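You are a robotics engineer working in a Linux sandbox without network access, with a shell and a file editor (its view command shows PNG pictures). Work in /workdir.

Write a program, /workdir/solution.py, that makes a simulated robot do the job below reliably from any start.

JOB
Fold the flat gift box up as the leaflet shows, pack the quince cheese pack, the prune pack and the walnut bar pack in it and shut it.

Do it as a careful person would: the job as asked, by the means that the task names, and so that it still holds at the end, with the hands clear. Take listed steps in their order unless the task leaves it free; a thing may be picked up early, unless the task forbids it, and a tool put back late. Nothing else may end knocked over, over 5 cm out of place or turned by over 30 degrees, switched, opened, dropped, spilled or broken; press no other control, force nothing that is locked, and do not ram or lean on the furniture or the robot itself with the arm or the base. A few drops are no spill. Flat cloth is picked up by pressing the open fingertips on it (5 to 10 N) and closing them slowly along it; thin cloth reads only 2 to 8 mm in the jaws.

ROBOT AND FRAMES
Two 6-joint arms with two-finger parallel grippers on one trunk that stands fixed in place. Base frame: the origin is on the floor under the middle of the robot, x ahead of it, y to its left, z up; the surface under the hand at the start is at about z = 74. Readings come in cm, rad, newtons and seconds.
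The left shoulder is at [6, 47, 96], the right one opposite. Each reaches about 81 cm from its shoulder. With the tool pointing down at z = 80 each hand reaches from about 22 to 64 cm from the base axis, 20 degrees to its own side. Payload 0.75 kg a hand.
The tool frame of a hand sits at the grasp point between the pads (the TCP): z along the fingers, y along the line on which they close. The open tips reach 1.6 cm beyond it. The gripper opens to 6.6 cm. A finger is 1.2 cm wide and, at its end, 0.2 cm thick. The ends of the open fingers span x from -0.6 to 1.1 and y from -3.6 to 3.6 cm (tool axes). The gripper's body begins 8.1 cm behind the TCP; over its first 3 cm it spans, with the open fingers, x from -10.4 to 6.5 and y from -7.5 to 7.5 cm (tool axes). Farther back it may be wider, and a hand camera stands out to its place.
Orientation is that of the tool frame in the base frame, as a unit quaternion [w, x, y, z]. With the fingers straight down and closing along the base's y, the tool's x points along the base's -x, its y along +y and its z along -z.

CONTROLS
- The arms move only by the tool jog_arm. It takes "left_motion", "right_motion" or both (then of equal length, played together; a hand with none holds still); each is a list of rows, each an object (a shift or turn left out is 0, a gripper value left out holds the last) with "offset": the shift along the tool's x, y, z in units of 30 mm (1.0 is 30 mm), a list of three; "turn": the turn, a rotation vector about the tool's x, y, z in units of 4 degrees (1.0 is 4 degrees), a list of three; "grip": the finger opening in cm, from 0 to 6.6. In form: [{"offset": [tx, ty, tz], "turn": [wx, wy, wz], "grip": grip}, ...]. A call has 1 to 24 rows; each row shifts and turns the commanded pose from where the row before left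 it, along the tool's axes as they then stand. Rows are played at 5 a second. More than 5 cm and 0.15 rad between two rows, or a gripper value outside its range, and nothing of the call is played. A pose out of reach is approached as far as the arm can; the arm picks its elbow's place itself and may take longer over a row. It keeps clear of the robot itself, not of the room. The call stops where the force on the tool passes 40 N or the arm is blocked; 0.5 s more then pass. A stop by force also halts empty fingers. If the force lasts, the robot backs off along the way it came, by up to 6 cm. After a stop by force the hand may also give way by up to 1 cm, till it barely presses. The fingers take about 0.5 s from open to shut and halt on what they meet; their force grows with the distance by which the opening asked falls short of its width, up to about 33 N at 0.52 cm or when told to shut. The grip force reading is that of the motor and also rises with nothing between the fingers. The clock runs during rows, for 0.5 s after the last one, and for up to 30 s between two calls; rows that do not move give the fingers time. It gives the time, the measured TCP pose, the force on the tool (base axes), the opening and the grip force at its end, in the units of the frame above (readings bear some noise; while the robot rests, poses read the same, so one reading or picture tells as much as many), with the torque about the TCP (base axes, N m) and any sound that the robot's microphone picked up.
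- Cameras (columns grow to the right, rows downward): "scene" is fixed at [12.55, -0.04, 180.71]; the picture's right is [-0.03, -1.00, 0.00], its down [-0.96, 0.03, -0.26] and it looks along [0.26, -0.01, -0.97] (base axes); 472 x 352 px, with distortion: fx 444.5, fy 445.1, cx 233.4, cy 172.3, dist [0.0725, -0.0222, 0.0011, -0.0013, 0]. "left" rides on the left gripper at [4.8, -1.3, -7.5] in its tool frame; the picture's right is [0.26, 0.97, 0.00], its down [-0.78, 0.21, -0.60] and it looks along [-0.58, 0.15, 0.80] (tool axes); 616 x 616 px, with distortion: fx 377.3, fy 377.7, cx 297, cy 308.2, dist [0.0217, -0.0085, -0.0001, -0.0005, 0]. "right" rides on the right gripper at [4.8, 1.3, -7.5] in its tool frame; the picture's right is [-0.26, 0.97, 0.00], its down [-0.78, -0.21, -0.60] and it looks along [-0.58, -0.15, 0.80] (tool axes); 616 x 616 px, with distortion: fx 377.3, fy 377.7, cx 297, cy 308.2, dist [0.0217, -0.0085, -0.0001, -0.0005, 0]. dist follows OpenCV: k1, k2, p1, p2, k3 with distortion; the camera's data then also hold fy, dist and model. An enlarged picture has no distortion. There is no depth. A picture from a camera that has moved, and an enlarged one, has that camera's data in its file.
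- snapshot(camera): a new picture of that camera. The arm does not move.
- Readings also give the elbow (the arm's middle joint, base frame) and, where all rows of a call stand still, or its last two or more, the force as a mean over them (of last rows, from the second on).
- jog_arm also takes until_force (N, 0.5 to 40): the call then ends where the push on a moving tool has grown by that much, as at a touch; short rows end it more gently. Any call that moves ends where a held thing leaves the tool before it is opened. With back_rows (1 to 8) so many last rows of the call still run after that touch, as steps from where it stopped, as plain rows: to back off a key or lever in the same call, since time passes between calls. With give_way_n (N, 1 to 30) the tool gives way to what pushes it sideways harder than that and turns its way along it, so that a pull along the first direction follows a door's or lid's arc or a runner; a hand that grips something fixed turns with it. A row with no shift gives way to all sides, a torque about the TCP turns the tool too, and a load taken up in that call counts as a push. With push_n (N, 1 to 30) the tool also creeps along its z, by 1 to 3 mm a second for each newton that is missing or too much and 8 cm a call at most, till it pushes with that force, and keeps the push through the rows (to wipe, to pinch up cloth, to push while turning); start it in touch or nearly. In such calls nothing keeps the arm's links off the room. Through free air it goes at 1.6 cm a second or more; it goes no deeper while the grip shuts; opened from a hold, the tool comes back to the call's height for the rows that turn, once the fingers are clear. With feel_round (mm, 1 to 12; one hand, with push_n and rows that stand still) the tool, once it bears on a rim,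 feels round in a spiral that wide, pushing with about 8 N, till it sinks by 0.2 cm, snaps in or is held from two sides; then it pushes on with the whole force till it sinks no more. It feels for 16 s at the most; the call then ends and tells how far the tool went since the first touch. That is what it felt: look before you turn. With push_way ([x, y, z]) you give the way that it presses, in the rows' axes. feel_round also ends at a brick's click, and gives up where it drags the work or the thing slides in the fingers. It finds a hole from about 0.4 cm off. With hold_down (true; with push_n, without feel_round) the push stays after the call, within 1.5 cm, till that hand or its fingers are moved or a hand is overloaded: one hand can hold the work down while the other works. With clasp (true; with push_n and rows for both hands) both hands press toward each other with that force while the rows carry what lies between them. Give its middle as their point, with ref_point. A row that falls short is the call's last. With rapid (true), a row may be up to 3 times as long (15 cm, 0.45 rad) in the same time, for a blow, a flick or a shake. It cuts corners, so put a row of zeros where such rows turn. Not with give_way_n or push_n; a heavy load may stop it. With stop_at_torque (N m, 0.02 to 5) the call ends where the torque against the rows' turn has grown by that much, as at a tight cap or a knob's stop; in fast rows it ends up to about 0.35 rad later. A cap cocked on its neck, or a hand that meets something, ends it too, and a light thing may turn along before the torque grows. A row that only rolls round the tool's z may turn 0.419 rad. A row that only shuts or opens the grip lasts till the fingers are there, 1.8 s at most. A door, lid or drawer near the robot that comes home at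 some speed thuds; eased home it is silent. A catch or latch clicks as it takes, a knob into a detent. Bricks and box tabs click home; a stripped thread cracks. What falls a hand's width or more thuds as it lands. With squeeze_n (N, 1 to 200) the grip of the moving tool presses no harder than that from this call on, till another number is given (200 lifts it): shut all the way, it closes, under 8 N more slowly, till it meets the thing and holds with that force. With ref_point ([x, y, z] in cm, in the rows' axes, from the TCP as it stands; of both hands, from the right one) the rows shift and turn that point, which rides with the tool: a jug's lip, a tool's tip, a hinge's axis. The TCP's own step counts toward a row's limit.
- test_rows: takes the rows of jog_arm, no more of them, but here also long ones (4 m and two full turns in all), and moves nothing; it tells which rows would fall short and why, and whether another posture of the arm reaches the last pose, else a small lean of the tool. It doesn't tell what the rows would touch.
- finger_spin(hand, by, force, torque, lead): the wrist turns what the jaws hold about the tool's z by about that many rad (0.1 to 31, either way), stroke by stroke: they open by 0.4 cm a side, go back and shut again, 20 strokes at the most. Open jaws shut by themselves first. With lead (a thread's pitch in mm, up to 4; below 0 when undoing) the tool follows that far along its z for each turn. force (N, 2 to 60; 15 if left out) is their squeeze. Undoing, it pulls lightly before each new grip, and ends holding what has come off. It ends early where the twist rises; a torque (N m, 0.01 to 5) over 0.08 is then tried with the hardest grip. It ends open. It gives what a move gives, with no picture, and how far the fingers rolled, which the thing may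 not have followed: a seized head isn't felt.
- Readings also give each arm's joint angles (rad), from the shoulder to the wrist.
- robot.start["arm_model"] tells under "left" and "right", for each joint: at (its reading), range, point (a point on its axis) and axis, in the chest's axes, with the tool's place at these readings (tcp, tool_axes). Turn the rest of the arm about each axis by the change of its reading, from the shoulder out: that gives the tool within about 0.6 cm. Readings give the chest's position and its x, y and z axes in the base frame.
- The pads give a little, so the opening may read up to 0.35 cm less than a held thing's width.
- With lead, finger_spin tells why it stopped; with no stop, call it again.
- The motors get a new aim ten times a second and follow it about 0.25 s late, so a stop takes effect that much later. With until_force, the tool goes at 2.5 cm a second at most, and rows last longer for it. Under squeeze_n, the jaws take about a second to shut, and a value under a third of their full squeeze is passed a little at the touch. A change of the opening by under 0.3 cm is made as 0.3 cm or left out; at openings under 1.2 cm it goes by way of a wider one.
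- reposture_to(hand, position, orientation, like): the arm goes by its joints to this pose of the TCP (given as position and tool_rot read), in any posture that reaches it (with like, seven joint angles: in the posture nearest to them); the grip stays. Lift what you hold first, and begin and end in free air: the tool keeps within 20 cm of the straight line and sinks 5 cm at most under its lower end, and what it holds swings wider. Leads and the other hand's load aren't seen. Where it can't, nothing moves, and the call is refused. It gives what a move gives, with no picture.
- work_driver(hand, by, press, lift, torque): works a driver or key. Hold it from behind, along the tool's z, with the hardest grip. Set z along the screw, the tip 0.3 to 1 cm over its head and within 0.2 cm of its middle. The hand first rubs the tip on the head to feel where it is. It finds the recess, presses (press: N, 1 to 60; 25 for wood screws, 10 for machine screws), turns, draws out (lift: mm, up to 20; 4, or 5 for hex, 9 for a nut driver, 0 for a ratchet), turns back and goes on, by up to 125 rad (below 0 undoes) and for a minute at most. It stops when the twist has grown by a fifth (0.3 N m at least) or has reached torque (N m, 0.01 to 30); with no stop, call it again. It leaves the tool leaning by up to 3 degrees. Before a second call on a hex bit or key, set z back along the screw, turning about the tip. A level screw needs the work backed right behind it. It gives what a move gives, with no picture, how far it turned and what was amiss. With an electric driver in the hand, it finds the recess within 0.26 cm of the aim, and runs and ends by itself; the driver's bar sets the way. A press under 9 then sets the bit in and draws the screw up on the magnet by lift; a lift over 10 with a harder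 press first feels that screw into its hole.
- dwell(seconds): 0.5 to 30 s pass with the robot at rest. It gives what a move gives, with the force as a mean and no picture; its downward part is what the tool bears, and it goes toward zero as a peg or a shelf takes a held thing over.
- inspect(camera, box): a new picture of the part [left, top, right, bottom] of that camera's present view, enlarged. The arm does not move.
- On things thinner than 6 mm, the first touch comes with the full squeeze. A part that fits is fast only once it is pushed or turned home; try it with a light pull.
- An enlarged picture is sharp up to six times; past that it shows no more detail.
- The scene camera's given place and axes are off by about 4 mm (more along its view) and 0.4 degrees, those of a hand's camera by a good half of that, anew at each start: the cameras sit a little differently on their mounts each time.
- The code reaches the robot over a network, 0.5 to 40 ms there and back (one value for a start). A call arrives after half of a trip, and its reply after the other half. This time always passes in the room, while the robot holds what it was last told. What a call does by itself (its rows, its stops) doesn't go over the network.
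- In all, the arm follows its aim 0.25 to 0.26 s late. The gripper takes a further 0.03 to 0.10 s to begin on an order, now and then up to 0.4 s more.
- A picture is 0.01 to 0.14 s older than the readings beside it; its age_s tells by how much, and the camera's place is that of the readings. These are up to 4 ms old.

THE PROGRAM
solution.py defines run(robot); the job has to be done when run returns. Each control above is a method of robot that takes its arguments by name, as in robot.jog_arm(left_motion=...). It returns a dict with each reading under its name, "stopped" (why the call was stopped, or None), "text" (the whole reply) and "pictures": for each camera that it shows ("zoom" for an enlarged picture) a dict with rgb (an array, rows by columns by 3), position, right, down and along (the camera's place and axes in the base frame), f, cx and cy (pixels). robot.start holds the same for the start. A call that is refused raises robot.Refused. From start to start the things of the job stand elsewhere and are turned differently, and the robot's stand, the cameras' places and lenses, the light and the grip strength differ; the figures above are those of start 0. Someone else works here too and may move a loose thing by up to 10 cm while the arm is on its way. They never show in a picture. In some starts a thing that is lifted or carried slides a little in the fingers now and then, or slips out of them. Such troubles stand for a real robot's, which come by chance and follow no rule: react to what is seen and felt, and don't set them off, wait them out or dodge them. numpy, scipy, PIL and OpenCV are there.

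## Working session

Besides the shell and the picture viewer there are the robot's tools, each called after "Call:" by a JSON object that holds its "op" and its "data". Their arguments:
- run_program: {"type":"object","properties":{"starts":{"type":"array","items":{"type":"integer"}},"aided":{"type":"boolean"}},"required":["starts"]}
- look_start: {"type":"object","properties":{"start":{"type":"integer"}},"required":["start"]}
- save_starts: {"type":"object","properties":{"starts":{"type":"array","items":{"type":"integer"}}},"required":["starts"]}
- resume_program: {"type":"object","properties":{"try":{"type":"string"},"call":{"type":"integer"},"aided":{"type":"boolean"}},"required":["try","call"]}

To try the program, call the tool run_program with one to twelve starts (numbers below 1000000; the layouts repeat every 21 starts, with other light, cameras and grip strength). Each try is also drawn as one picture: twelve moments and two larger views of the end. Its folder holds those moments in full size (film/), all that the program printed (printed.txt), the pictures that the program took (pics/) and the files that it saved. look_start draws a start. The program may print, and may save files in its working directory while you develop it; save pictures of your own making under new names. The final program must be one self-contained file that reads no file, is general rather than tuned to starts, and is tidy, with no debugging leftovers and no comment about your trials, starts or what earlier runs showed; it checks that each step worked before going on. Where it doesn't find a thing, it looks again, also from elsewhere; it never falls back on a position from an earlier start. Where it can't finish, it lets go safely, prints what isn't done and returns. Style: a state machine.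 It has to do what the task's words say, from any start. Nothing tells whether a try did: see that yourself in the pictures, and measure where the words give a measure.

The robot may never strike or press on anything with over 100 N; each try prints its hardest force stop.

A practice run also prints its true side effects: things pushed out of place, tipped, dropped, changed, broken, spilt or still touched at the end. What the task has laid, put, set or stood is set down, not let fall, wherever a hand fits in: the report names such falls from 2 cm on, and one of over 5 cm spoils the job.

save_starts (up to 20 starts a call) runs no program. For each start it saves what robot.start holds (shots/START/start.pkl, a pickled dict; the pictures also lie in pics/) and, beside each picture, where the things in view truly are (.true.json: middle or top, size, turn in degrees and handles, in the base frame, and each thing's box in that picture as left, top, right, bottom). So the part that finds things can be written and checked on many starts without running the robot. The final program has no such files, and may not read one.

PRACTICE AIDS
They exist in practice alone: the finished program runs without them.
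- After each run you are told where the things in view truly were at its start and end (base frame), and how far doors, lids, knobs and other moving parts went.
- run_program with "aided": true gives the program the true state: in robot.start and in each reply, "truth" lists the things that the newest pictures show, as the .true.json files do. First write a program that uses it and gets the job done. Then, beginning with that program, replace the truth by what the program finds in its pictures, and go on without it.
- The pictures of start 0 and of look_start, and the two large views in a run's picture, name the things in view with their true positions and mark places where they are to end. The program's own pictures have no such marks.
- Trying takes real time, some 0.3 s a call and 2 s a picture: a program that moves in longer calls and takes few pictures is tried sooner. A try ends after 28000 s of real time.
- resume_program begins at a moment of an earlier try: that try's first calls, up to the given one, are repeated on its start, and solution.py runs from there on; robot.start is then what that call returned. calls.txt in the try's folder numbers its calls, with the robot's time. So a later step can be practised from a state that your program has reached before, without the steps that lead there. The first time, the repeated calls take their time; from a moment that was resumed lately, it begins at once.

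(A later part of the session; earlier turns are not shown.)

```bash
cd /workdir/dev; ./l | grep -v 'look [lr] [^W]*$'
```

```text
[28] look s 0.92 361 d=[-0.3,-0.8,0.3]   
   choose left 1.2 (3, 10, -1) [-4.0, 1.0, 0.6, -0.1, 0.7, -0.7]
[36] down l:[14.3,3.1,-0.1] e=[-0.2,0.1,-0.2] F=[7,-4,8] g=6.55  
[38] in l:[13.6,3.7,-0.1] e=[-0.1,0.7,-0.2] F=[16,-2,-2] g=6.62  box=36.8,9.3,-2
[39] up l:[11.3,3.9,4.2] e=[-0.3,0.9,-0.1] F=[19,-5,5] g=6.59 far=57 box=36.7,9.5,-1
[43] over l:[5.5,2.9,2.9] e=[0.5,0.2,0.3] F=[15,-8,2] g=3.77 far_be=-7 far_fe=-7 far=139 
[44] over l:[5.3,3.0,2.8] e=[0.3,0.4,0.3] F=[12,-4,5] g=3.77 far_be=-12 far_fe=-12 far=140 box=36.6,9.6,-1
[45] over l:[5.1,3.1,2.6] e=[0.1,0.5,0.1] F=[16,-6,7] g=3.77 far_be=-17 far_fe=-17 far=143 box=36.6,9.6,0
[46] held l:[4.8,3.2,2.4] e=[-0.2,0.6,-0.1] F=[10,-2,6] g=3.77 far_be=-28 far_fe=-28 far=147 box=36.4,9.7,0
[51] look s 0.87 351 d=[-0.2,-0.7,-0.1]  far_be=-12 far_fe?=-12 far=87 box=36.5,9.7,0
CK far 51 t=117
   choose left -1.7 (6, 10, 1) [4.0, 4.0, 0.4, 0.2, 0.4, -0.9]
   place (np.float64(1.4346002022265012), (np.float64(40.0), np.float64(10.0), -0.2617993877991494))
[59] dragged l:[9.3,22.0,0.5] e=[-0.6,-0.4,-0.1] F=[-12,2,15] g=5.0 r:[2.7,-1.9,0.4] e=[-0.7,-0.0,-0.1] F=[-7,-9,12] g=5.0  box=40.3,10.8,-13
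[64] look s 0.87 343 d=[-0.2,-0.6,-0.7]   box=40.4,10.8,-13
   choose left 1.4 (-6, 10, 1) [2.0, -8.0, 0.6, -0.1, 0.7, -0.7]
[72] down l:[-14.5,-5.7,-0.1] e=[-0.1,0.3,-0.2] F=[-6,10,9] g=6.59  
[74] in l:[-13.7,-5.9,-0.1] e=[0.0,0.1,-0.2] F=[-16,11,10] g=6.62  
[75] up l:[-10.7,-5.9,4.6] e=[0.9,0.1,0.4] F=[-10,7,4] g=6.59 near=66 box=40.6,10.9,-14
[79] over l:[-5.4,-6.3,2.8] e=[-0.4,0.0,0.2] F=[-16,15,17] g=3.74 near_be=-5 near_fe=-6 near=141 
[80] over l:[-5.3,-6.3,2.6] e=[-0.3,0.1,0.1] F=[-11,9,17] g=3.74 near_be=-11 near_fe=-11 near=143 
[81] held l:[-5.0,-6.3,2.3] e=[-0.0,0.1,-0.2] F=[-8,7,11] g=3.7 near_be=-30 near_fe=-29 near=149 box=40.6,11.0,-14
[86] look s 0.85 386 d=[-0.3,-0.7,0.1]  near_be=-14 near_fe?=-13 near=88 box=40.7,11.0,-14
CK near 86 t=224
   choose left 2.2 (-1,) [0.0, -5.0, 0.6, -0.1, 0.7, -0.7]
[93] shut l:[-9.4,12.4,3.1] e=[0.1,0.1,-0.0] F=[1,-2,6] g=0.18 near_be=-13 
[95] ear l:[-6.5,6.6,3.1] e=[0.1,0.6,-0.1] F=[2,-1,-1] g=0.18 near_be=142 near=90 box=40.8,11.1,-14
[102] look s 0.84 393 d=[-0.3,-0.7,-0.1]  near_be=84 near=88 box=40.8,11.2,-14
CK near_be 102 t=268
   choose right 0.0 (-1,) [-0.0, 3.0, 0.4, 0.2, -0.4, -0.9]
   place (np.float64(1.5440595326011806), (np.float64(38.0), np.float64(6.0), -0.08726646259971647))
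[110] dragged l:[-5.0,16.8,0.5] e=[-0.5,0.3,-0.1] F=[-8,9,12] g=4.92 r:[-1.2,-8.1,0.5] e=[-0.6,-0.2,-0.1] F=[-6,-6,7] g=5.0 far=86 box=38.7,7.6,-8
[115] look s 0.83 405 d=[-0.3,-0.6,-0.2]   box=38.8,7.6,-8
   choose right 1.4 (-1,) [-0.0, 3.0, 0.4, 0.1, -0.4, -0.9]
[122] shut r:[-9.6,-12.4,2.8] e=[0.1,-0.1,-0.3] F=[2,5,6] g=0.18 near=87 
[124] ear r:[-6.5,-6.1,3.0] e=[0.1,-0.1,-0.2] F=[-6,-13,0] g=0.18 near_fe=142 near=88 box=38.8,7.5,-8
[132] look s 0.84 409 d=[-0.2,-0.5,-0.1]  near_fe?=84 
CK near_fe 132 t=343
   choose right -9.0 None 
   place (np.float64(1.625257647805361), (np.float64(34.0), np.float64(4.0), 0.0))
[140] dragged l:[-7.4,18.1,0.6] e=[-0.4,0.0,-0.0] F=[-7,6,6] g=4.96 r:[-3.6,-6.8,0.5] e=[0.3,-0.4,-0.0] F=[-3,-8,6] g=5.0  box=35.3,5.1,-3
[145] look s 0.78 377 d=[-0.2,-0.4,0.0]   box=35.4,5.1,-3
   choose right 1.3 (1,) [0.0, 5.0, 0.4, 0.4, -0.1, -0.9]
[152] shut r:[9.5,-12.3,2.9] e=[-0.1,0.1,-0.1] F=[-2,-2,3] g=0.18 far=88 
[154] ear r:[6.5,-6.4,3.1] e=[-0.0,-0.4,-0.1] F=[-14,-17,3] g=0.18 far_fe=142 box=35.3,5.0,-3
[161] look s 0.75 355 d=[-0.2,-0.5,-0.2]  far_fe?=84 far?=87 box=35.3,5.1,-3
CK far_fe 161 t=413
   choose left 1.1 (-1,) [-2.5, -4.0, 0.4, 0.2, 0.4, -0.9]
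[166] look l 0.56 84 d=[-0.1,-0.5,-0.2] WRONG {near: 87/78} near=78 
[168] shut l:[9.4,12.1,3.2] e=[-0.1,-0.3,0.1] F=[1,0,5] g=0.18 far_be=-11 far=88 
[170] ear l:[6.6,6.3,3.3] e=[0.0,0.3,0.1] F=[-10,12,3] g=0.18 far_be=142 far=87 
[177] look s 0.82 329 d=[-0.2,-0.5,-0.0]  near=77 far_be=84 box=35.4,5.2,-3
CK far_be 177 t=457
   choose right 1.4 (-1,) [0.0, 5.0, 0.4, 0.4, -0.1, -0.9]
[185] down r:[-0.2,-20.6,-0.1] e=[-0.2,-0.2,-0.1] F=[-6,-9,18] g=6.59  
[187] in r:[0.0,-19.8,-0.0] e=[0.0,-0.1,-0.1] F=[-7,-17,12] g=6.59 near=79 box=35.4,5.1,-3
[188] up r:[0.2,-17.2,4.5] e=[0.2,0.3,0.4] F=[-3,-11,5] g=6.59 inner=51 top=13 box=35.5,5.1,-2
[191] under r:[0.2,-16.1,3.0] e=[0.2,-0.5,-0.4] F=[0,-4,-5] g=3.03 front=3 inner=34 top=7 box=35.5,5.2,-2
[193] shut r:[0.1,-16.3,2.7] e=[0.1,0.3,0.2] F=[4,6,2] g=0.18 front=8 inner=36 top=8 box=35.4,5.1,-2
[194] front up r:[0.1,-9.7,8.1] e=[0.1,-0.8,-0.8] F=[-9,-15,-1] g=0.18 front=84 inner=10 near_fe=88 far_fe=89 far=86 top=0 
[201] look s 0.78 323 d=[-0.2,-0.5,-0.6] WRONG {front: 53/46, inner: 7/20} front=46 inner=20 near_fe=84 far_fe?=84 top=2 
CK front 201 t=501
   choose right 1.3 (1,) [0.0, 5.0, 0.4, 0.4, -0.1, -0.9]
[212] shut r:[0.0,-12.7,3.9] e=[0.0,0.0,-0.1] F=[-4,-5,4] g=0.22 front=48 inner=14 top=4 
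[213] top r:[0.1,-13.2,3.4] e=[0.1,0.2,0.3] F=[-5,-8,8] g=0.26 front=40 inner=20 top=29 
[214] top r:[0.1,-13.8,2.5] e=[0.1,0.1,0.5] F=[-6,-10,9] g=0.33 front=27 inner=26 top=72 
[218] look r 0.48 11 d=[-0.1,-0.4,-0.3] WRONG {front: 42/37, top: 54/42, inner: 24/16} front=37 inner=16 top=42 
CK top 218 t=527
   choose right 1.4 (1,) [-0.0, 5.0, 0.4, 0.4, -0.1, -0.9]
[221] bend r:[-0.0,-7.4,6.1] e=[-0.0,-0.5,-0.4] F=[-5,-9,3] g=4.96 front=79 inner=30 near_fe=96 far_fe=88 far=85 top=59 
[223] bend r:[0.1,-5.8,3.8] e=[0.1,-0.6,-0.7] F=[-5,-7,5] g=4.4 front=90 inner=45 near_fe=90 near=89 far_fe=94 far=88 top=75 
[225] bend r:[0.1,-6.9,2.3] e=[0.1,-0.8,-0.4] F=[-5,-6,7] g=3.18 front=89 inner=54 near=90 far_fe=90 far=90 top=97 
[227] squeeze r:[0.0,-8.3,2.3] e=[0.0,-0.0,-0.0] F=[-4,-7,2] g=2.41 inner=56 top=96 
[228] squeeze r:[0.0,-8.5,2.3] e=[0.0,0.1,0.2] F=[1,4,0] g=1.89 inner=66 top=95 
[229] squeeze r:[0.1,-8.6,2.3] e=[0.1,0.3,0.3] F=[6,11,-2] g=1.7 inner=74 top=89 
[235] look s 0.55 295 d=[-0.2,-0.5,-0.6] WRONG {far_fe: 90/85, near_fe: 90/86, front: 90/50, top: 90/53, inner: 90/35} front=50 inner=35 near_fe?=86 near=89 far_fe?=85 far?=87 top=53 
CK rolled 235 t=552
```

```bash
cd /workdir; ls; ls dev; wc -l dev/*.py
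```

```text
__pycache__
dev
pics
runs
shots
solution.py
start0
arms.py
base.py
dbg.py
e1.py
job.py
kin.py
l
mk
model.py
off.py
old
plan.py
see.py
tt
v
x.py
  178 dev/arms.py
   29 dev/base.py
   60 dev/dbg.py
   11 dev/e1.py
  427 dev/job.py
   40 dev/kin.py
   36 dev/model.py
   68 dev/off.py
  113 dev/plan.py
  253 dev/see.py
    9 dev/x.py
 1224 total
```

```bash
cd /workdir/dev; cat base.py kin.py model.py
```

```text
import math
import numpy as np
import cv2
from scipy.spatial.transform import Rotation as Rot

def unit(v):
    v = np.asarray(v, float)
    return v / np.linalg.norm(v)
def rotv(v): return Rot.from_rotvec(np.asarray(v, float)).as_matrix()
def rot(axis, deg): return rotv(unit(axis) * math.radians(deg))
def logR(R): return Rot.from_matrix(R).as_rotvec()
def qmat(q): return Rot.from_quat([q[1], q[2], q[3], q[0]]).as_matrix()
def matq(R):
    q = Rot.from_matrix(R).as_quat(); return [float(q[3]), float(q[0]), float(q[1]), float(q[2])]
def tool(z, y):
    z = unit(z); y = np.asarray(y, float); y = unit(y - z * (y @ z))
    return np.column_stack([np.cross(y, z), y, z])
def f1(v, n=1): return np.round(np.asarray(v, float), n).tolist()

def log(*a):
    with open('log.txt', 'a') as f: print(*a, file=f)
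SHORT = {'left side': 'near', 'right side': 'far', 'left front ear': 'near_fe', 'right front ear': 'far_fe', 'left back ear': 'near_be', 'right back ear': 'far_be', 'front wall': 'front', 'wall top': 'top', 'inner wall': 'inner', 'back wall': 'back', 'lid': 'lid', 'left lid wing': 'near_wing', 'right lid wing': 'far_wing', 'lid flap': 'flap'}
def project(pic, P):
    P = np.atleast_2d(np.asarray(P, float)) - pic['position']
    z = P @ pic['along']; x = P @ pic['right'] / z; y = P @ pic['down'] / z
    if 'dist' in pic:
        k1, k2, p1, p2, k3 = pic['dist']; r2 = x * x + y * y; k = 1 + r2 * (k1 + r2 * (k2 + r2 * k3))
        x, y = x * k + 2 * p1 * x * y + p2 * (r2 + 2 * x * x), y * k + p1 * (r2 + 2 * y * y) + 2 * p2 * x * y
    return np.column_stack([pic['f'] * x + pic['cx'], pic.get('fy', pic['f']) * y + pic['cy']])
UPPER, UPPER_BEND, FORE, WRIST = 30.594, 0.1974, 30.0, 19.97
LIMITS = np.array([[-3.054, 3.054], [-1.815, 1.2217], [0.035, 3.106], [-3.054, 3.054], [-1.832, 2.199], [-3.054, 3.054]])
SHOULDER = np.array([6.0, -47.0, 96.0])
MIRROR = {'left': np.diag([1.0, -1.0, 1.0]), 'right': np.eye(3)}
TOOL0 = np.array([[0.0, 0, 1], [0, 1, 0], [-1, 0, 0]])
def Rx(a): c, s = math.cos(a), math.sin(a); return np.array([[1, 0, 0], [0, c, -s], [0, s, c]])
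def Ry(a): c, s = math.cos(a), math.sin(a); return np.array([[c, 0, s], [0, 1, 0], [-s, 0, c]])
def Rz(a): c, s = math.cos(a), math.sin(a); return np.array([[c, -s, 0], [s, c, 0], [0, 0, 1]])
def fk(h, q, full=False):
    M = MIRROR[h]; A = Rz(q[0])
    e = SHOULDER + A @ Ry(q[1] + UPPER_BEND) @ [0, 0, UPPER]
    F = A @ Ry(q[1] + q[2] - math.pi / 2); w = e + F[:, 0] * FORE
    G = F @ Rx(q[3]); H = G @ Ry(q[4]); R = H @ Rx(q[5]) @ TOOL0
    p = w + R[:, 2] * WRIST
    if full:
        s = -1 if h == 'left' else 1
        axes = [s * M @ a for a in (A[:, 2], A[:, 1], A[:, 1], F[:, 0], G[:, 1], H[:, 0])]
        pts = [M @ a for a in (SHOULDER, SHOULDER, e, w, w, w)]
        return M @ p, M @ R @ M, np.array(axes), np.array(pts)
    return M @ p, M @ R @ M
def ik(h, p, R, near=None):
    M = MIRROR[h]; p = M @ p; R = M @ R @ M
    w = p - R[:, 2] * WRIST - SHOULDER
    q0 = math.atan2(w[1], w[0]); r = math.hypot(w[0], w[1]); d = math.hypot(r, w[2])
    c = (d * d - UPPER ** 2 - FORE ** 2) / (2 * UPPER * FORE)
    if abs(c) > 1: return None
    bend = math.acos(c)
    q1 = math.atan2(r, w[2]) - math.atan2(FORE * math.sin(bend), UPPER + FORE * c) - UPPER_BEND
    q2 = bend + UPPER_BEND
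    W = (Rz(q0) @ Ry(q1 + q2 - math.pi / 2)).T @ R @ TOOL0.T
    b = math.acos(max(-1, min(1, W[0, 0])))
    sols = [np.array([q0, q1, q2, math.atan2(s * W[1, 0], -s * W[2, 0]), s * b, math.atan2(s * W[0, 1], s * W[0, 2])]) for s in (1, -1)]
    if near is None: return sols[0]
    for q in sols:
        for i in (3, 5): q[i] = near[i] + (q[i] - near[i] + math.pi) % (2 * math.pi) - math.pi
    return min(sols, key=lambda q: np.abs(q - near).sum())
def jac(h, q):
    p, R, ax, pt = fk(h, q, True)
    return np.vstack([np.cross(ax, p - pt).T, ax.T])
def joints(r, h): return np.delete(np.array(r[h + '_joint angles'], float), 2)
CARD = 0.3
def _mirror(poly): return [(-x, y) for x, y in poly][::-1]
def _flip(poly): return [(x, -y) for x, y in poly][::-1]
def _sym(half): return list(half) + _mirror(half)
_SIDE = [(8.65, -8.83), (13.72, -8.83), (13.72, 8.83), (8.65, 8.83)]
_FEAR = [(8.97, -14.72), (12.5, -14.72), (13.5, -12.73), (13.5, -8.83), (8.97, -8.83)]
_BEAR = [(8.97, 8.83), (13.5, 8.83), (13.5, 12.55), (12.5, 14.52), (8.97, 14.52)]
_WING = [(8.25, 14.8), (9.05, 14.97), (9.85, 15.5), (10.65, 16.45), (11.5, 17.8), (12.4, 19.45), (12.4, 28.95), (8.25, 30.55)]
# name: parent, a point of the crease, its axis, outline (anticlockwise, in the flat blank)
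PANELS = {
    'base': (None, None, None, _sym([(8.65, -9.16), (8.65, 9.16)])),
    'far': ('base', (8.65, 0), (0, -1), _SIDE),
    'near': ('base', (-8.65, 0), (0, 1), _mirror(_SIDE)),
    'far_fe': ('far', (0, -8.83), (-1, 0), _FEAR),
    'near_fe': ('near', (0, -8.83), (-1, 0), _mirror(_FEAR)),
    'far_be': ('far', (0, 8.83), (1, 0), _BEAR),
    'near_be': ('near', (0, 8.83), (1, 0), _mirror(_BEAR)),
    'front': ('base', (0, -9.16), (-1, 0), _sym([(8.72, -14.26), (8.72, -9.16)])),
    'top': ('front', (0, -14.26), (-1, 0), _sym([(8.35, -14.93), (8.35, -14.26)])),
    'inner': ('top', (0, -14.93), (-1, 0), _sym([(3.0, -19.72), (3.2, -20.04), (6.25, -20.04), (6.45, -19.72), (8.03, -19.72), (8.33, -14.93)])),
    'back': ('base', (0, 9.16), (1, 0), _sym([(8.62, 9.16), (8.62, 14.26)])),
    'lid': ('back', (0, 14.26), (1, 0), _sym([(8.22, 14.26), (8.22, 31.3)])),
    'far_wing': ('lid', (8.25, 0), (0, -1), _WING),
    'near_wing': ('lid', (-8.25, 0), (0, 1), _mirror(_WING)),
    'flap': ('lid', (0, 31.3), (1, 0), _sym([(7.68, 31.3), (6.5, 35.5)])),
}
def panel_frames(ang):
    """Each panel's (R, t): flat blank coordinates (z = 0 in mid card) to box coordinates."""
    out = {'base': (np.eye(3), np.zeros(3))}
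    for n, (par, pt, ax, _) in PANELS.items():
        if par is None: continue
        a = math.radians(ang.get(n, 0.0)); c = np.array([pt[0], pt[1], 0.0])
        Q = Rx(a * ax[0]) if ax[0] else Ry(a * ax[1])
        R, t = out[par]
        out[n] = (R @ Q, t + R @ (c - Q @ c))
    return out
```

```bash
cd /workdir/dev; cat see.py plan.py
```

```text
HINGES = [n for n in PANELS if n != 'base']
SLOTS = [[(s * 2.9, -8.69), (s * 6.55, -8.69), (s * 6.55, -8.22), (s * 2.9, -8.22)][::-s] for s in (1, -1)]
def inside(poly, x, y):
    poly = np.asarray(poly); ax, ay = poly[:, 0, None], poly[:, 1, None]
    bx, by = np.roll(ax, -1, 0), np.roll(ay, -1, 0)
    cross = ((ay > y) != (by > y)) & (x < (bx - ax) * (y - ay) / (by - ay + 1e-12) + ax)
    return cross.sum(0) % 2 == 1
def rim_samples(gap=0.45):
    """Points along the panels' edges: panel, place, outward normal, and whether a crease runs there."""
    rows = []
    for k, (name, (_, _, _, poly)) in enumerate(PANELS.items()):
        for loop in [poly] + (SLOTS if name == 'base' else []):
            for a, b in zip(loop, loop[1:] + loop[:1]):
                a, b = np.array(a), np.array(b); L = np.linalg.norm(b - a)
                n = np.array([b[1] - a[1], a[0] - b[0]]) / L
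                m = max(1, int(L / gap))
                if L > 0.6: rows += [(k, *(a + (b - a) * (i + .5) / m), *n) for i in range(m)]
    rows = np.array(rows); k = rows[:, 0].astype(int); P, N = rows[:, 1:3], rows[:, 3:5]
    other = np.full(len(k), -1)
    for j, (_, _, _, poly) in enumerate(PANELS.values()):
        other[inside(poly, *(P + N * 0.06).T) & (k != j)] = j
    other[(k == 0) & (np.abs(P[:, 0]) < 7) & (np.abs(P[:, 1]) < 9)] = -1
    return k, P, N, other
RIM = rim_samples()
class Box:
    def __init__(self, x, y, yaw, z=74.15):
        self.p = np.array([x, y, z], float); self.R = Rz(yaw); self.ang = {n: 0.0 for n in HINGES}
    def copy(self):
        b = Box(0, 0, 0); b.p, b.R, b.ang = self.p.copy(), self.R.copy(), dict(self.ang); return b
    @property
    def yaw(self): return math.atan2(self.R[1, 0], self.R[0, 0])
    def frames(self):
        f = panel_frames(self.ang)
        return np.array([self.R @ f[n][0] for n in PANELS]), np.array([self.p + self.R @ f[n][1] for n in PANELS])
    def point(self, name, x, y, z=0.0):
        R, t = panel_frames(self.ang)[name]
        return self.p + self.R @ (R @ [x, y, z] + t)
class View:
    """A picture with its camera's place (p, R), which the estimate keeps up to date."""
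    def __init__(self, pic, cam, q=None, tool=None):
        self.pic, self.cam, self.q, self.tool = pic, cam, q, tool
        self.screens = np.zeros((0, 4))
        self.R0 = Rot.from_matrix(np.column_stack([pic['right'], pic['down'], pic['along']])).as_matrix(); self.p0 = np.array(pic['position'], float)
        self.p, self.R = self.p0, self.R0
        rgb = cv2.GaussianBlur(pic['rgb'].astype(np.float32), (0, 0), 0.8) + 6
        self.warm = np.log(rgb[..., 0] / rgb[..., 2]); self.light = np.log(rgb[..., 0] + rgb[..., 1])
        self.h, self.w = self.warm.shape
    def place(self): return self.p, self.R
    def project(self, P):
        C = (np.atleast_2d(P) - self.p) @ self.R; pic = self.pic
        z = np.maximum(C[:, 2], 0.5); x, y = C[:, 0] / z, C[:, 1] / z
        if 'dist' in pic:
            k1, k2, p1, p2, k3 = pic['dist']; r2 = np.minimum(x * x + y * y, 2.0); k = 1 + r2 * (k1 + r2 * (k2 + r2 * k3))
            x, y = x * k + 2 * p1 * x * y + p2 * (r2 + 2 * x * x), y * k + p1 * (r2 + 2 * y * y) + 2 * p2 * x * y
        return np.column_stack([pic['f'] * x + pic['cx'], pic.get('fy', pic['f']) * y + pic['cy']])
    def rays(self, u):
        pic = self.pic; u = np.atleast_2d(np.asarray(u, float))
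        K = np.array([[pic['f'], 0, pic['cx']], [0, pic.get('fy', pic['f']), pic['cy']], [0, 0, 1]])
        xy = cv2.undistortPoints(u[:, None, :], K, np.array(pic.get('dist', np.zeros(5)), float))[:, 0]
        return np.column_stack([xy, np.ones(len(xy))]) @ self.place()[1].T
    def on_plane(self, u, z):
        p = self.place()[0]; d = self.rays(u)
        return p + d * ((z - p[2]) / d[:, 2])[:, None]
    def screened(self, W):
        d, c = W - self.p, self.screens[:, :3] - self.p
        far = np.linalg.norm(d, axis=1)[:, None]
        along = d / far @ c.T; t = np.clip(along, 0, far)
        return ((c * c).sum(1) - 2 * t * along + t * t < self.screens[:, 3] ** 2).any(1)
    def sample(self, img, u):
        u = u.astype(np.float32)
        return cv2.remap(img, u[..., 0], u[..., 1], cv2.INTER_LINEAR, borderMode=cv2.BORDER_REPLICATE)
def ray_hits(Rs, ts, eye, P):
    """For each panel, the fraction of the way from eye to P at which the ray passes through it (inf if it doesn't)."""
    out = np.full((len(Rs), len(P)), np.inf)
    for j, (_, _, _, poly) in enumerate(PANELS.values()):
        o = (eye - ts[j]) @ Rs[j]; d = (P - eye) @ Rs[j]
        s = -o[2] / np.where(np.abs(d[:, 2]) < 1e-9, 1e-9, d[:, 2])
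        ok = (s > 0) & inside(poly, o[0] + s * d[:, 0], o[1] + s * d[:, 1])
        out[j, ok] = s[ok]
    return out
def visible_rim(box, view):
    """The rim points in sight: panel, place in it, picture point, picture normal, and whether card lies behind."""
    k, P, N, other = RIM; Rs, ts = box.frames(); eye, cam = view.place()
    L = np.column_stack([P, np.zeros(len(P))]); W = np.einsum('nij,nj->ni', Rs[k], L) + ts[k]
    out = np.einsum('nij,nj->ni', Rs[k][:, :, :2], N); up = Rs[k][:, :, 2]; along = np.cross(up, out)
    side = np.cross(along, W - eye); side /= np.linalg.norm(side, axis=1)[:, None]
    side *= np.sign((side * out).sum(1))[:, None]
    L[:, 2] = np.sign((side * up).sum(1)) * CARD / 2; W = W + up * L[:, 2:]
    u = view.project(W); n = view.project(W + side * 0.05) - u; t = view.project(W + along * 0.05) - u
    t /= np.linalg.norm(t, axis=1)[:, None] + 1e-9; t = np.column_stack([t[:, 1], -t[:, 0]]); n = t * np.sign((t * n).sum(1))[:, None]
    ok = ((W - eye) @ cam[:, 2] > 3) & (u > 4).all(1) & (u[:, 0] < view.w - 5) & (u[:, 1] < view.h - 5)
    depth = np.linalg.norm(W - eye, axis=1); ok &= ~view.screened(W)
    hits = ray_hits(Rs, ts, eye, W + side * 0.1); hits[k, np.arange(len(k))] = np.inf
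    ok &= ~((hits.min(0) - 1) * depth < -0.25)
    backed = np.isfinite(ray_hits(Rs, ts, eye, W + side * 0.2)).any(0) | np.isfinite(ray_hits(Rs, ts, eye, W + side * 0.6)).any(0)
    bent = np.abs((Rs[k][:, :, 2] * Rs[other][:, :, 2]).sum(1)) < 0.8
    ok &= (other < 0) | (bent & (~backed | (other > k)))
    ok &= ~(backed & (np.abs(hits.min(0) - 1) * depth < 0.5) & (other < 0) & (np.abs(up[:, 2]) > 0.95))
    return k[ok], L[ok], u[ok], n[ok], backed[ok]
def find_edges(view, u, n, backed, reach):
    """Seeks the card's edge along each normal; gives the offset in pixels and a weight."""
    s = np.arange(-reach - 3, reach + 4, 1.0); line = u[:, None, :] + n[:, None, :] * s[None, :, None]
    warm, light = view.sample(view.warm, line), view.sample(view.light, line)
    mid = slice(3, -3); near = np.exp(-0.5 * (s[mid] / (0.8 * reach + 1)) ** 2)
    drop = warm[:, 2:-4] - warm[:, 4:-2]
    clear = (warm[:, :-6] > 0.1) & (warm[:, 6:] < -0.1) & (warm[:, :-6] - warm[:, 6:] > 0.45)
    step = np.abs(light[:, 2:-4] - light[:, 4:-2])
    both = (warm[:, :-6] > 0.25) & (warm[:, 6:] > 0.25) & (step > 0.04)
    raw = np.where(backed[:, None], step, drop)
    score = np.where(backed[:, None], np.minimum(step, 0.3) * both, drop * clear) * near
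    score *= (line[:, mid] > 2).all(2) & (line[:, mid, 0] < view.w - 3) & (line[:, mid, 1] < view.h - 3)
    score[:, 1:-1] *= (raw[:, 1:-1] >= raw[:, :-2]) & (raw[:, 1:-1] >= raw[:, 2:]); score[:, [0, -1]] = 0
    i = np.clip(score.argmax(1), 1, score.shape[1] - 2); r = np.arange(len(u))
    a, b, c = raw[r, i - 1], raw[r, i], raw[r, i + 1]
    off = s[mid][i] + np.clip(0.5 * (a - c) / np.minimum(a - 2 * b + c, -1e-6), -0.5, 0.5)
    return off, (score[r, i] > 0) * np.where(backed, 0.4, 1.0)
PLACE, ANGLES, SCENE = slice(0, 3), slice(3, 17), slice(17, 23)
OFFSET = {'left': slice(23, 29), 'right': slice(41, 47)}
MOUNT = {'left': slice(29, 35), 'right': slice(47, 53)}
LOCAL = {'left': slice(35, 41), 'right': slice(53, 59)}
LOCAL_SD = np.repeat([0.08, 0.003], 3)
BELOW = {n: [k for k, m in enumerate(PANELS) if n in (m, PANELS[m][0], PANELS[m][0] and PANELS[PANELS[m][0]][0], PANELS[m][0] and PANELS[PANELS[m][0]][0] and PANELS[PANELS[PANELS[m][0]][0]][0])] for n in HINGES}
class Estimate:
    """The box's place and folds, with the errors of the arms' readings and of the cameras' places: mean x, covariance C."""
    def __init__(self, table=74.0):
        self.x = np.zeros(59); sd = np.zeros(59); self.table = table
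        sd[PLACE] = 3, 3, 0.1; sd[ANGLES] = 0.2; sd[SCENE] = 0.4, 0.4, 0.6, 0.007, 0.007, 0.007
        for h in OFFSET:
            sd[OFFSET[h]] = 0.012, 0.006, 0.008, 0.055, 0.03, 0.06; sd[MOUNT[h]] = np.repeat([0.2, 0.004], 3); sd[LOCAL[h]] = LOCAL_SD
        self.C = np.diag(sd ** 2); self.seen_at = {}
    def box(self, x=None):
        x = self.x if x is None else x
        b = Box(*x[PLACE], self.table + CARD / 2); b.ang = dict(zip(HINGES, x[ANGLES])); return b
    def index(self, name): return 3 + HINGES.index(name)
    def reset(self, i, value, sd):
        if value is not None: self.x[i] = value
        self.C[i, :] = self.C[:, i] = 0; self.C[i, i] = sd ** 2
    def expect(self, sd=5.0, **angles):
        for name, a in angles.items(): self.reset(self.index(name), a, sd)
    def loosen(self, cm, deg):
        self.C[PLACE, PLACE] += np.diag([cm, cm, math.radians(deg)]) ** 2
    def sd(self, name): return math.sqrt(self.C[self.index(name), self.index(name)])
    def kept(self, h, q):
        if h not in self.seen_at: return 0.0
        return math.exp(-np.sum(((q - self.seen_at[h]) / [0.3, 0.3, 0.5, 0.7, 0.7, 1.0]) ** 2))
    def true_pose(self, h, q, x=None, kept=None):
        x = self.x if x is None else x; e = x[LOCAL[h]] * (self.kept(h, q) if kept is None else kept)
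        p, R = fk(h, q + x[OFFSET[h]])
        return p + e[:3], rotv(e[3:]) @ R
    def camera(self, view, x):
        if view.cam == 'scene': return view.p0 + x[SCENE][:3], rotv(x[SCENE][3:]) @ view.R0
        p, R = self.true_pose(view.cam, view.q, x, 1.0); m = x[MOUNT[view.cam]]; p0, R0 = view.tool
        return p + R @ (R0.T @ (view.p0 - p0) + m[:3]), R @ rotv(m[3:]) @ R0.T @ view.R0
    def admit(self, view):
        h = view.cam
        if h != 'scene':
            k = self.kept(h, view.q); s = LOCAL[h]; self.seen_at[h] = view.q
            self.x[s] *= k; self.C[s, :] *= k; self.C[:, s] *= k; self.C[s, s] += np.diag(LOCAL_SD ** 2) * (1 - k * k + 0.01)
        view.p, view.R = self.camera(view, self.x)
        return view
    def slopes(self, view, x, box, k, W, n):
        """How far each rim point W of panel k moves along its picture normal n for each unknown."""
        u = view.project(W)
        g = np.column_stack([((view.project(W + 0.01 * e) - u) * n).sum(1) / 0.01 for e in np.eye(3)])
        J = np.zeros((len(W), len(x))); J[:, :2] = g[:, :2]; J[:, 2] = np.cross(W - box.p, g)[:, 2]
        Rs, ts = box.frames()
        for j, name in enumerate(HINGES):
            _, pt, ax, _ = PANELS[name]; m = np.isin(k, BELOW[name])
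            J[m, 3 + j] = np.cross(W[m] - Rs[j + 1] @ [*pt, 0] - ts[j + 1], g[m]) @ (Rs[j + 1] @ [*ax, 0]) * math.pi / 180
        G = -np.column_stack([g, np.cross(W - view.p, g)])
        h = view.cam
        for i in np.r_[SCENE] if h == 'scene' else np.r_[OFFSET[h], MOUNT[h], LOCAL[h]]:
            y = x.copy(); y[i] += 1e-4; p, R = self.camera(view, y)
            J[:, i] = G @ np.r_[p - view.p, logR(R @ view.R.T)] / 1e-4
        return J
    def scan(self, views, x, name, low, high):
        """The angle of one fold at which most of the rim beyond it lies on edges in the pictures."""
        x, angles, scores = x.copy(), np.arange(low, high + 1, 3.0), []
        for a in angles:
            x[self.index(name)] = a; box = self.box(x); score = 0
            for w in views:
                k, _, u, n, backed = visible_rim(box, w); m = np.isin(k, BELOW[name])
                if m.any():
                    off, wt = find_edges(w, u[m], n[m], backed[m], 7)
                    score += (wt * np.exp(-(off / 4.5) ** 2) - 0.15 * (1 - 0.6 * backed[m])).sum()
            scores.append(score)
        return angles[np.argmax(scores)], max(scores)
    def fit(self, views, reaches=(20, 12, 8, 5, 4, 3), x=None, skip=()):
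        """Fits everything to the card's edges in these views; gives mean, covariance and the share of the rim that matched."""
        x = (self.x if x is None else x).copy(); info = np.linalg.inv(self.C)
        for reach in reaches:
            box = self.box(x); found = []
            for w in views:
                w.p, w.R = self.camera(w, x)
                k, L, u, n, backed = visible_rim(box, w)
                keep = ~np.isin(k, skip); k, L, u, n, backed = k[keep], L[keep], u[keep], n[keep], backed[keep]
                if len(k) == 0: continue
                r = max(3, int(reach * (0.5 if w.cam == 'scene' and 'dist' in w.pic else 1)))
                off, wt = find_edges(w, u, n, backed, r)
                found.append((w, k, L, u + n * off[:, None], n, wt * (~backed | (reach <= 12)), backed, r))
            for inner in range(3):
                box = self.box(x); Rs, ts = box.frames(); H = info.copy(); g = info @ (self.x - x); good = total = 0
                for w, k, L, target, n, wt, backed, r in found:
                    w.p, w.R = self.camera(w, x); W = np.einsum('nij,nj->ni', Rs[k], L) + ts[k]
                    miss = ((w.project(W) - target) * n).sum(1); J = self.slopes(w, x, box, k, W, n)
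                    weight = wt / (1 + (miss / max(1.0, r / (2 + 2 * inner))) ** 2) ** 2 / (3 * max(1, r / 6)) ** 2
                    H += J.T @ (J * weight[:, None]); g -= J.T @ (weight * miss); w.match = (k, target, miss, wt, backed)
                    good += (wt * (np.abs(miss) < 1.5)).sum(); total += (1 - 0.6 * backed).sum()
                x += np.linalg.solve(H, g)
        for w in views: w.p, w.R = self.camera(w, x)
        C = np.linalg.inv(H)
        return x, (C + C.T) / 2, good / max(total, 1), good


CELL = 0.5
MAP_LOW, MAP_SHAPE = np.array([5.0, -70.0]), (160, 290)


def plan_points(z):
    """The cells of the table's map as points at this height; rows run along x, columns along y."""
    i, j = np.indices(MAP_SHAPE)
    return np.column_stack([MAP_LOW[0] + CELL * i.ravel(), MAP_LOW[1] + CELL * j.ravel(), np.full(i.size, z)])


def plan_view(view, z):
    """The picture's colours on the table's map, and which cells are in sight."""
    P = plan_points(z)
    u = view.project(P)
    seen = (u > 1).all(1) & (u < [view.w - 2, view.h - 2]).all(1) & ~view.screened(P)
    return view.sample(view.pic['rgb'], u.reshape(*MAP_SHAPE, 2)).astype(np.float32), seen.reshape(MAP_SHAPE)


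def find_box(view, box, turns):
    """The place (x, y, yaw) at which the box's outline best parts card from table, and how well it does, up to 1."""
    rgb, seen = plan_view(view, box.p[2])
    warm = np.log((rgb[..., 0] + 6) / (rgb[..., 2] + 6))
    card = ((warm > 0.25) * 1.0 - (warm < -0.1)) * seen
    half, best = 84, (-1e9, None)
    padded = np.pad(card.astype(np.float32), half)
    for turn in turns:
        turned = box.copy()
        turned.R = Rz(box.yaw + math.radians(turn))
        shape = np.zeros((2 * half + 1,) * 2, np.uint8)
        for R, t, panel in zip(*turned.frames(), PANELS.values()):
            P = np.array([t + R @ [*c, 0] for c in panel[3]])
            P = view.p + (P - view.p) * ((box.p[2] - view.p[2]) / (P[:, 2] - view.p[2]))[:, None]
            cv2.fillPoly(shape, [np.round(((P - box.p)[:, 1::-1] / CELL + half) * 16).astype(np.int32)], 1, shift=4)
        kernel = np.ones((7, 7), np.uint8)
        weights = 0.15 * shape + (shape - cv2.erode(shape, kernel)) - (cv2.dilate(shape, kernel) - shape).astype(float)
        score = cv2.matchTemplate(padded, weights.astype(np.float32), cv2.TM_CCORR) / np.abs(weights).sum()
        i, j = np.unravel_index(score.argmax(), score.shape)
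        best = max(best, (score[i, j], (*(MAP_LOW + CELL * np.array([i, j])), turned.yaw)))
    return best[1], best[0]
HANDS = ('left', 'right')
OTHER = {'left': 'right', 'right': 'left'}
TABLE, TIP = 74.0, 1.6
UP = np.array([0.0, 0.0, 1.0])
PLATE_EDGE, PLATE_Z = 17.3, (84.0, 88.0)
HAND_BALLS = np.array([[0, -5.4, -9, 2.9], [0, -1.8, -9, 2.9], [0, 1.8, -9, 2.9], [0, 5.4, -9, 2.9], [5, 0, -8.3, 2.0],
                       [-8.3, 0, -11.3, 2.9], [-4, 0, -11.5, 2.2], [0, 0, -13, 3.0], [0, 0, -17, 3.3], [0, 0, -20, 3.7]])
FINGER_BALLS = np.array([[0, 0.25, 0.9, 0.6], [0, 0.55, -0.8, 1.15], [0, 1.0, -3.0, 1.8], [0, 1.5, -5.6, 2.4]])
FINGERS = 2 * len(FINGER_BALLS)


class Aim:
    """A pose of the TCP, the opening, and the force that the point `at` (tool axes) is to exert there."""

    def __init__(self, p, R, grip=None, force=(0, 0, 0), at=(0, 0, TIP)):
        self.p, self.R, self.grip = np.array(p, float), R, grip
        self.force, self.at = np.array(force, float), np.array(at, float)

    def moved(self, shift, grip=None, force=(0, 0, 0)):
        return Aim(self.p + shift, self.R, self.grip if grip is None else grip, force, self.at)


def finger_edges(grip, sides=(1, -1)):
    """Points along the long edges of the tapering fingers, in tool axes."""
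    u = np.arange(0, 6.5, 0.1)
    return np.vstack([np.column_stack([a * (0.6 + 0.3 * u), s * (grip / 2 + t * (0.2 + 0.4 * u)), TIP - u])
                      for s in sides for a in (1, -1) for t in (0, 1)])


def arm_balls(h, q, grip):
    """Balls (x, y, z, radius) that cover the fingers, the hand and the forearm, in this order."""
    p, R, _, pts = fk(h, q, True)
    finger = FINGER_BALLS + [0, grip / 2, 0, 0]
    local = np.vstack([finger, finger * [1, -1, 1, 1], HAND_BALLS])
    along = np.linspace(0.15, 1, 7)[:, None]
    centres = np.vstack([p + local[:, :3] @ R.T, pts[3] + along * (pts[2] - pts[3])])
    return np.column_stack([centres, np.r_[local[:, 3], 4.2, 4.2, [3.6] * 5]])


def gap(a, b):
    return np.min(np.linalg.norm(a[:, None, :3] - b[None, :, :3], axis=2) - a[:, None, 3] - b[None, :, 3])


def slab_gap(balls, low, high):
    return np.min(np.linalg.norm(np.maximum(np.maximum(low - balls[:, :3], balls[:, :3] - high), 0), axis=1) - balls[:, 3])


def box_gap(balls, box):
    """How far the balls stay from the panels, each taken as the rectangle round it."""
    Rs, ts = box.frames()
    local = np.einsum('pbi,pij->pbj', balls[None, :, :3] - ts[:, None], Rs)
    out = np.maximum(np.maximum(PANEL_LOW[:, None] - local, local - PANEL_HIGH[:, None]), 0)
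    return np.min(np.linalg.norm(out, axis=2) - balls[:, 3])


PANEL_LOW = np.array([[*np.min(p[3], 0), -CARD / 2] for p in PANELS.values()])
PANEL_HIGH = np.array([[*np.max(p[3], 0), CARD / 2] for p in PANELS.values()])


class Room:
    """What stands round the work: the robot's own plate, the table and the leaflet."""

    def __init__(self):
        self.near_edge = PLATE_EDGE
        self.foot = None
        self.least_y = 2.0

    def leaflet_gap(self, balls):
        if self.foot is None:
            return 99.0
        a, b = self.foot
        along = unit(b - a)
        back = np.array([along[1], -along[0]])
        s, d = (balls[:, :2] - a) @ along, (balls[:, :2] - a) @ back
        z = balls[:, 2] - TABLE
        front = z * math.sin(0.33) - d * math.cos(0.33)
        beside = np.maximum(-s, s - np.linalg.norm(b - a))
        return np.min(np.maximum(np.maximum(front, beside), z - 27) - balls[:, 3])

    def box_gap(self, corners):
        points = np.column_stack([corners, np.zeros(len(corners))])
        return min(self.leaflet_gap(points), slab_gap(points, np.array([-99, -99, PLATE_Z[0]]), np.array([PLATE_EDGE, 99, PLATE_Z[1]])))

    def places(self, wish):
        """Places (x, y, yaw) for the box, those nearest to the wish first."""
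        grid = [(x, y, yaw) for x in np.arange(30, 46, 1.0) for y in np.arange(self.least_y, 13, 2.0) for yaw in range(-15, 16, 5)]
        grid.sort(key=lambda p: math.hypot(p[0] - wish[0], (p[1] - wish[1]) / 1.5, p[2] / 4))
        return [(x, y, math.radians(yaw)) for x, y, yaw in grid]

    def gap(self, balls):
        plate = slab_gap(balls, np.array([-99, -99, PLATE_Z[0]]), np.array([PLATE_EDGE, 99, PLATE_Z[1]]))
        table = np.min(balls[FINGERS:, 2] - balls[FINGERS:, 3]) - TABLE
        return min(plate + 0.7, table, self.leaflet_gap(balls) - 0.3)


def ease(h, q):
    """How far a posture is from the ends of the arm's reach and of its joints, weighed like centimetres."""
    stretch = math.sqrt(UPPER ** 2 + FORE ** 2 + 2 * UPPER * FORE * math.cos(q[2] - UPPER_BEND))
    return min(59.6 - stretch, 12 * np.min(q - LIMITS[:, 0] - 0.08), 12 * np.min(LIMITS[:, 1] - q - 0.08), 10 * (q[4] - 0.25))


def swept(h, aims, room, box=None, start=None):
    """The least room that a hand has at these aims, and the balls that it fills there."""
    q, least, balls = start, 99.0, []
    for a in aims:
        q = ik(h, a.p, a.R, q)
        if q is None:
            return -99.0, None
        balls.append(arm_balls(h, q, 6.6 if a.grip is None else a.grip))
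        least = min(least, ease(h, q), room.gap(balls[-1]))
        if box is not None:
            least = min(least, box_gap(balls[-1][FINGERS:], box) + 1.2)
    return least, np.vstack(balls)
```

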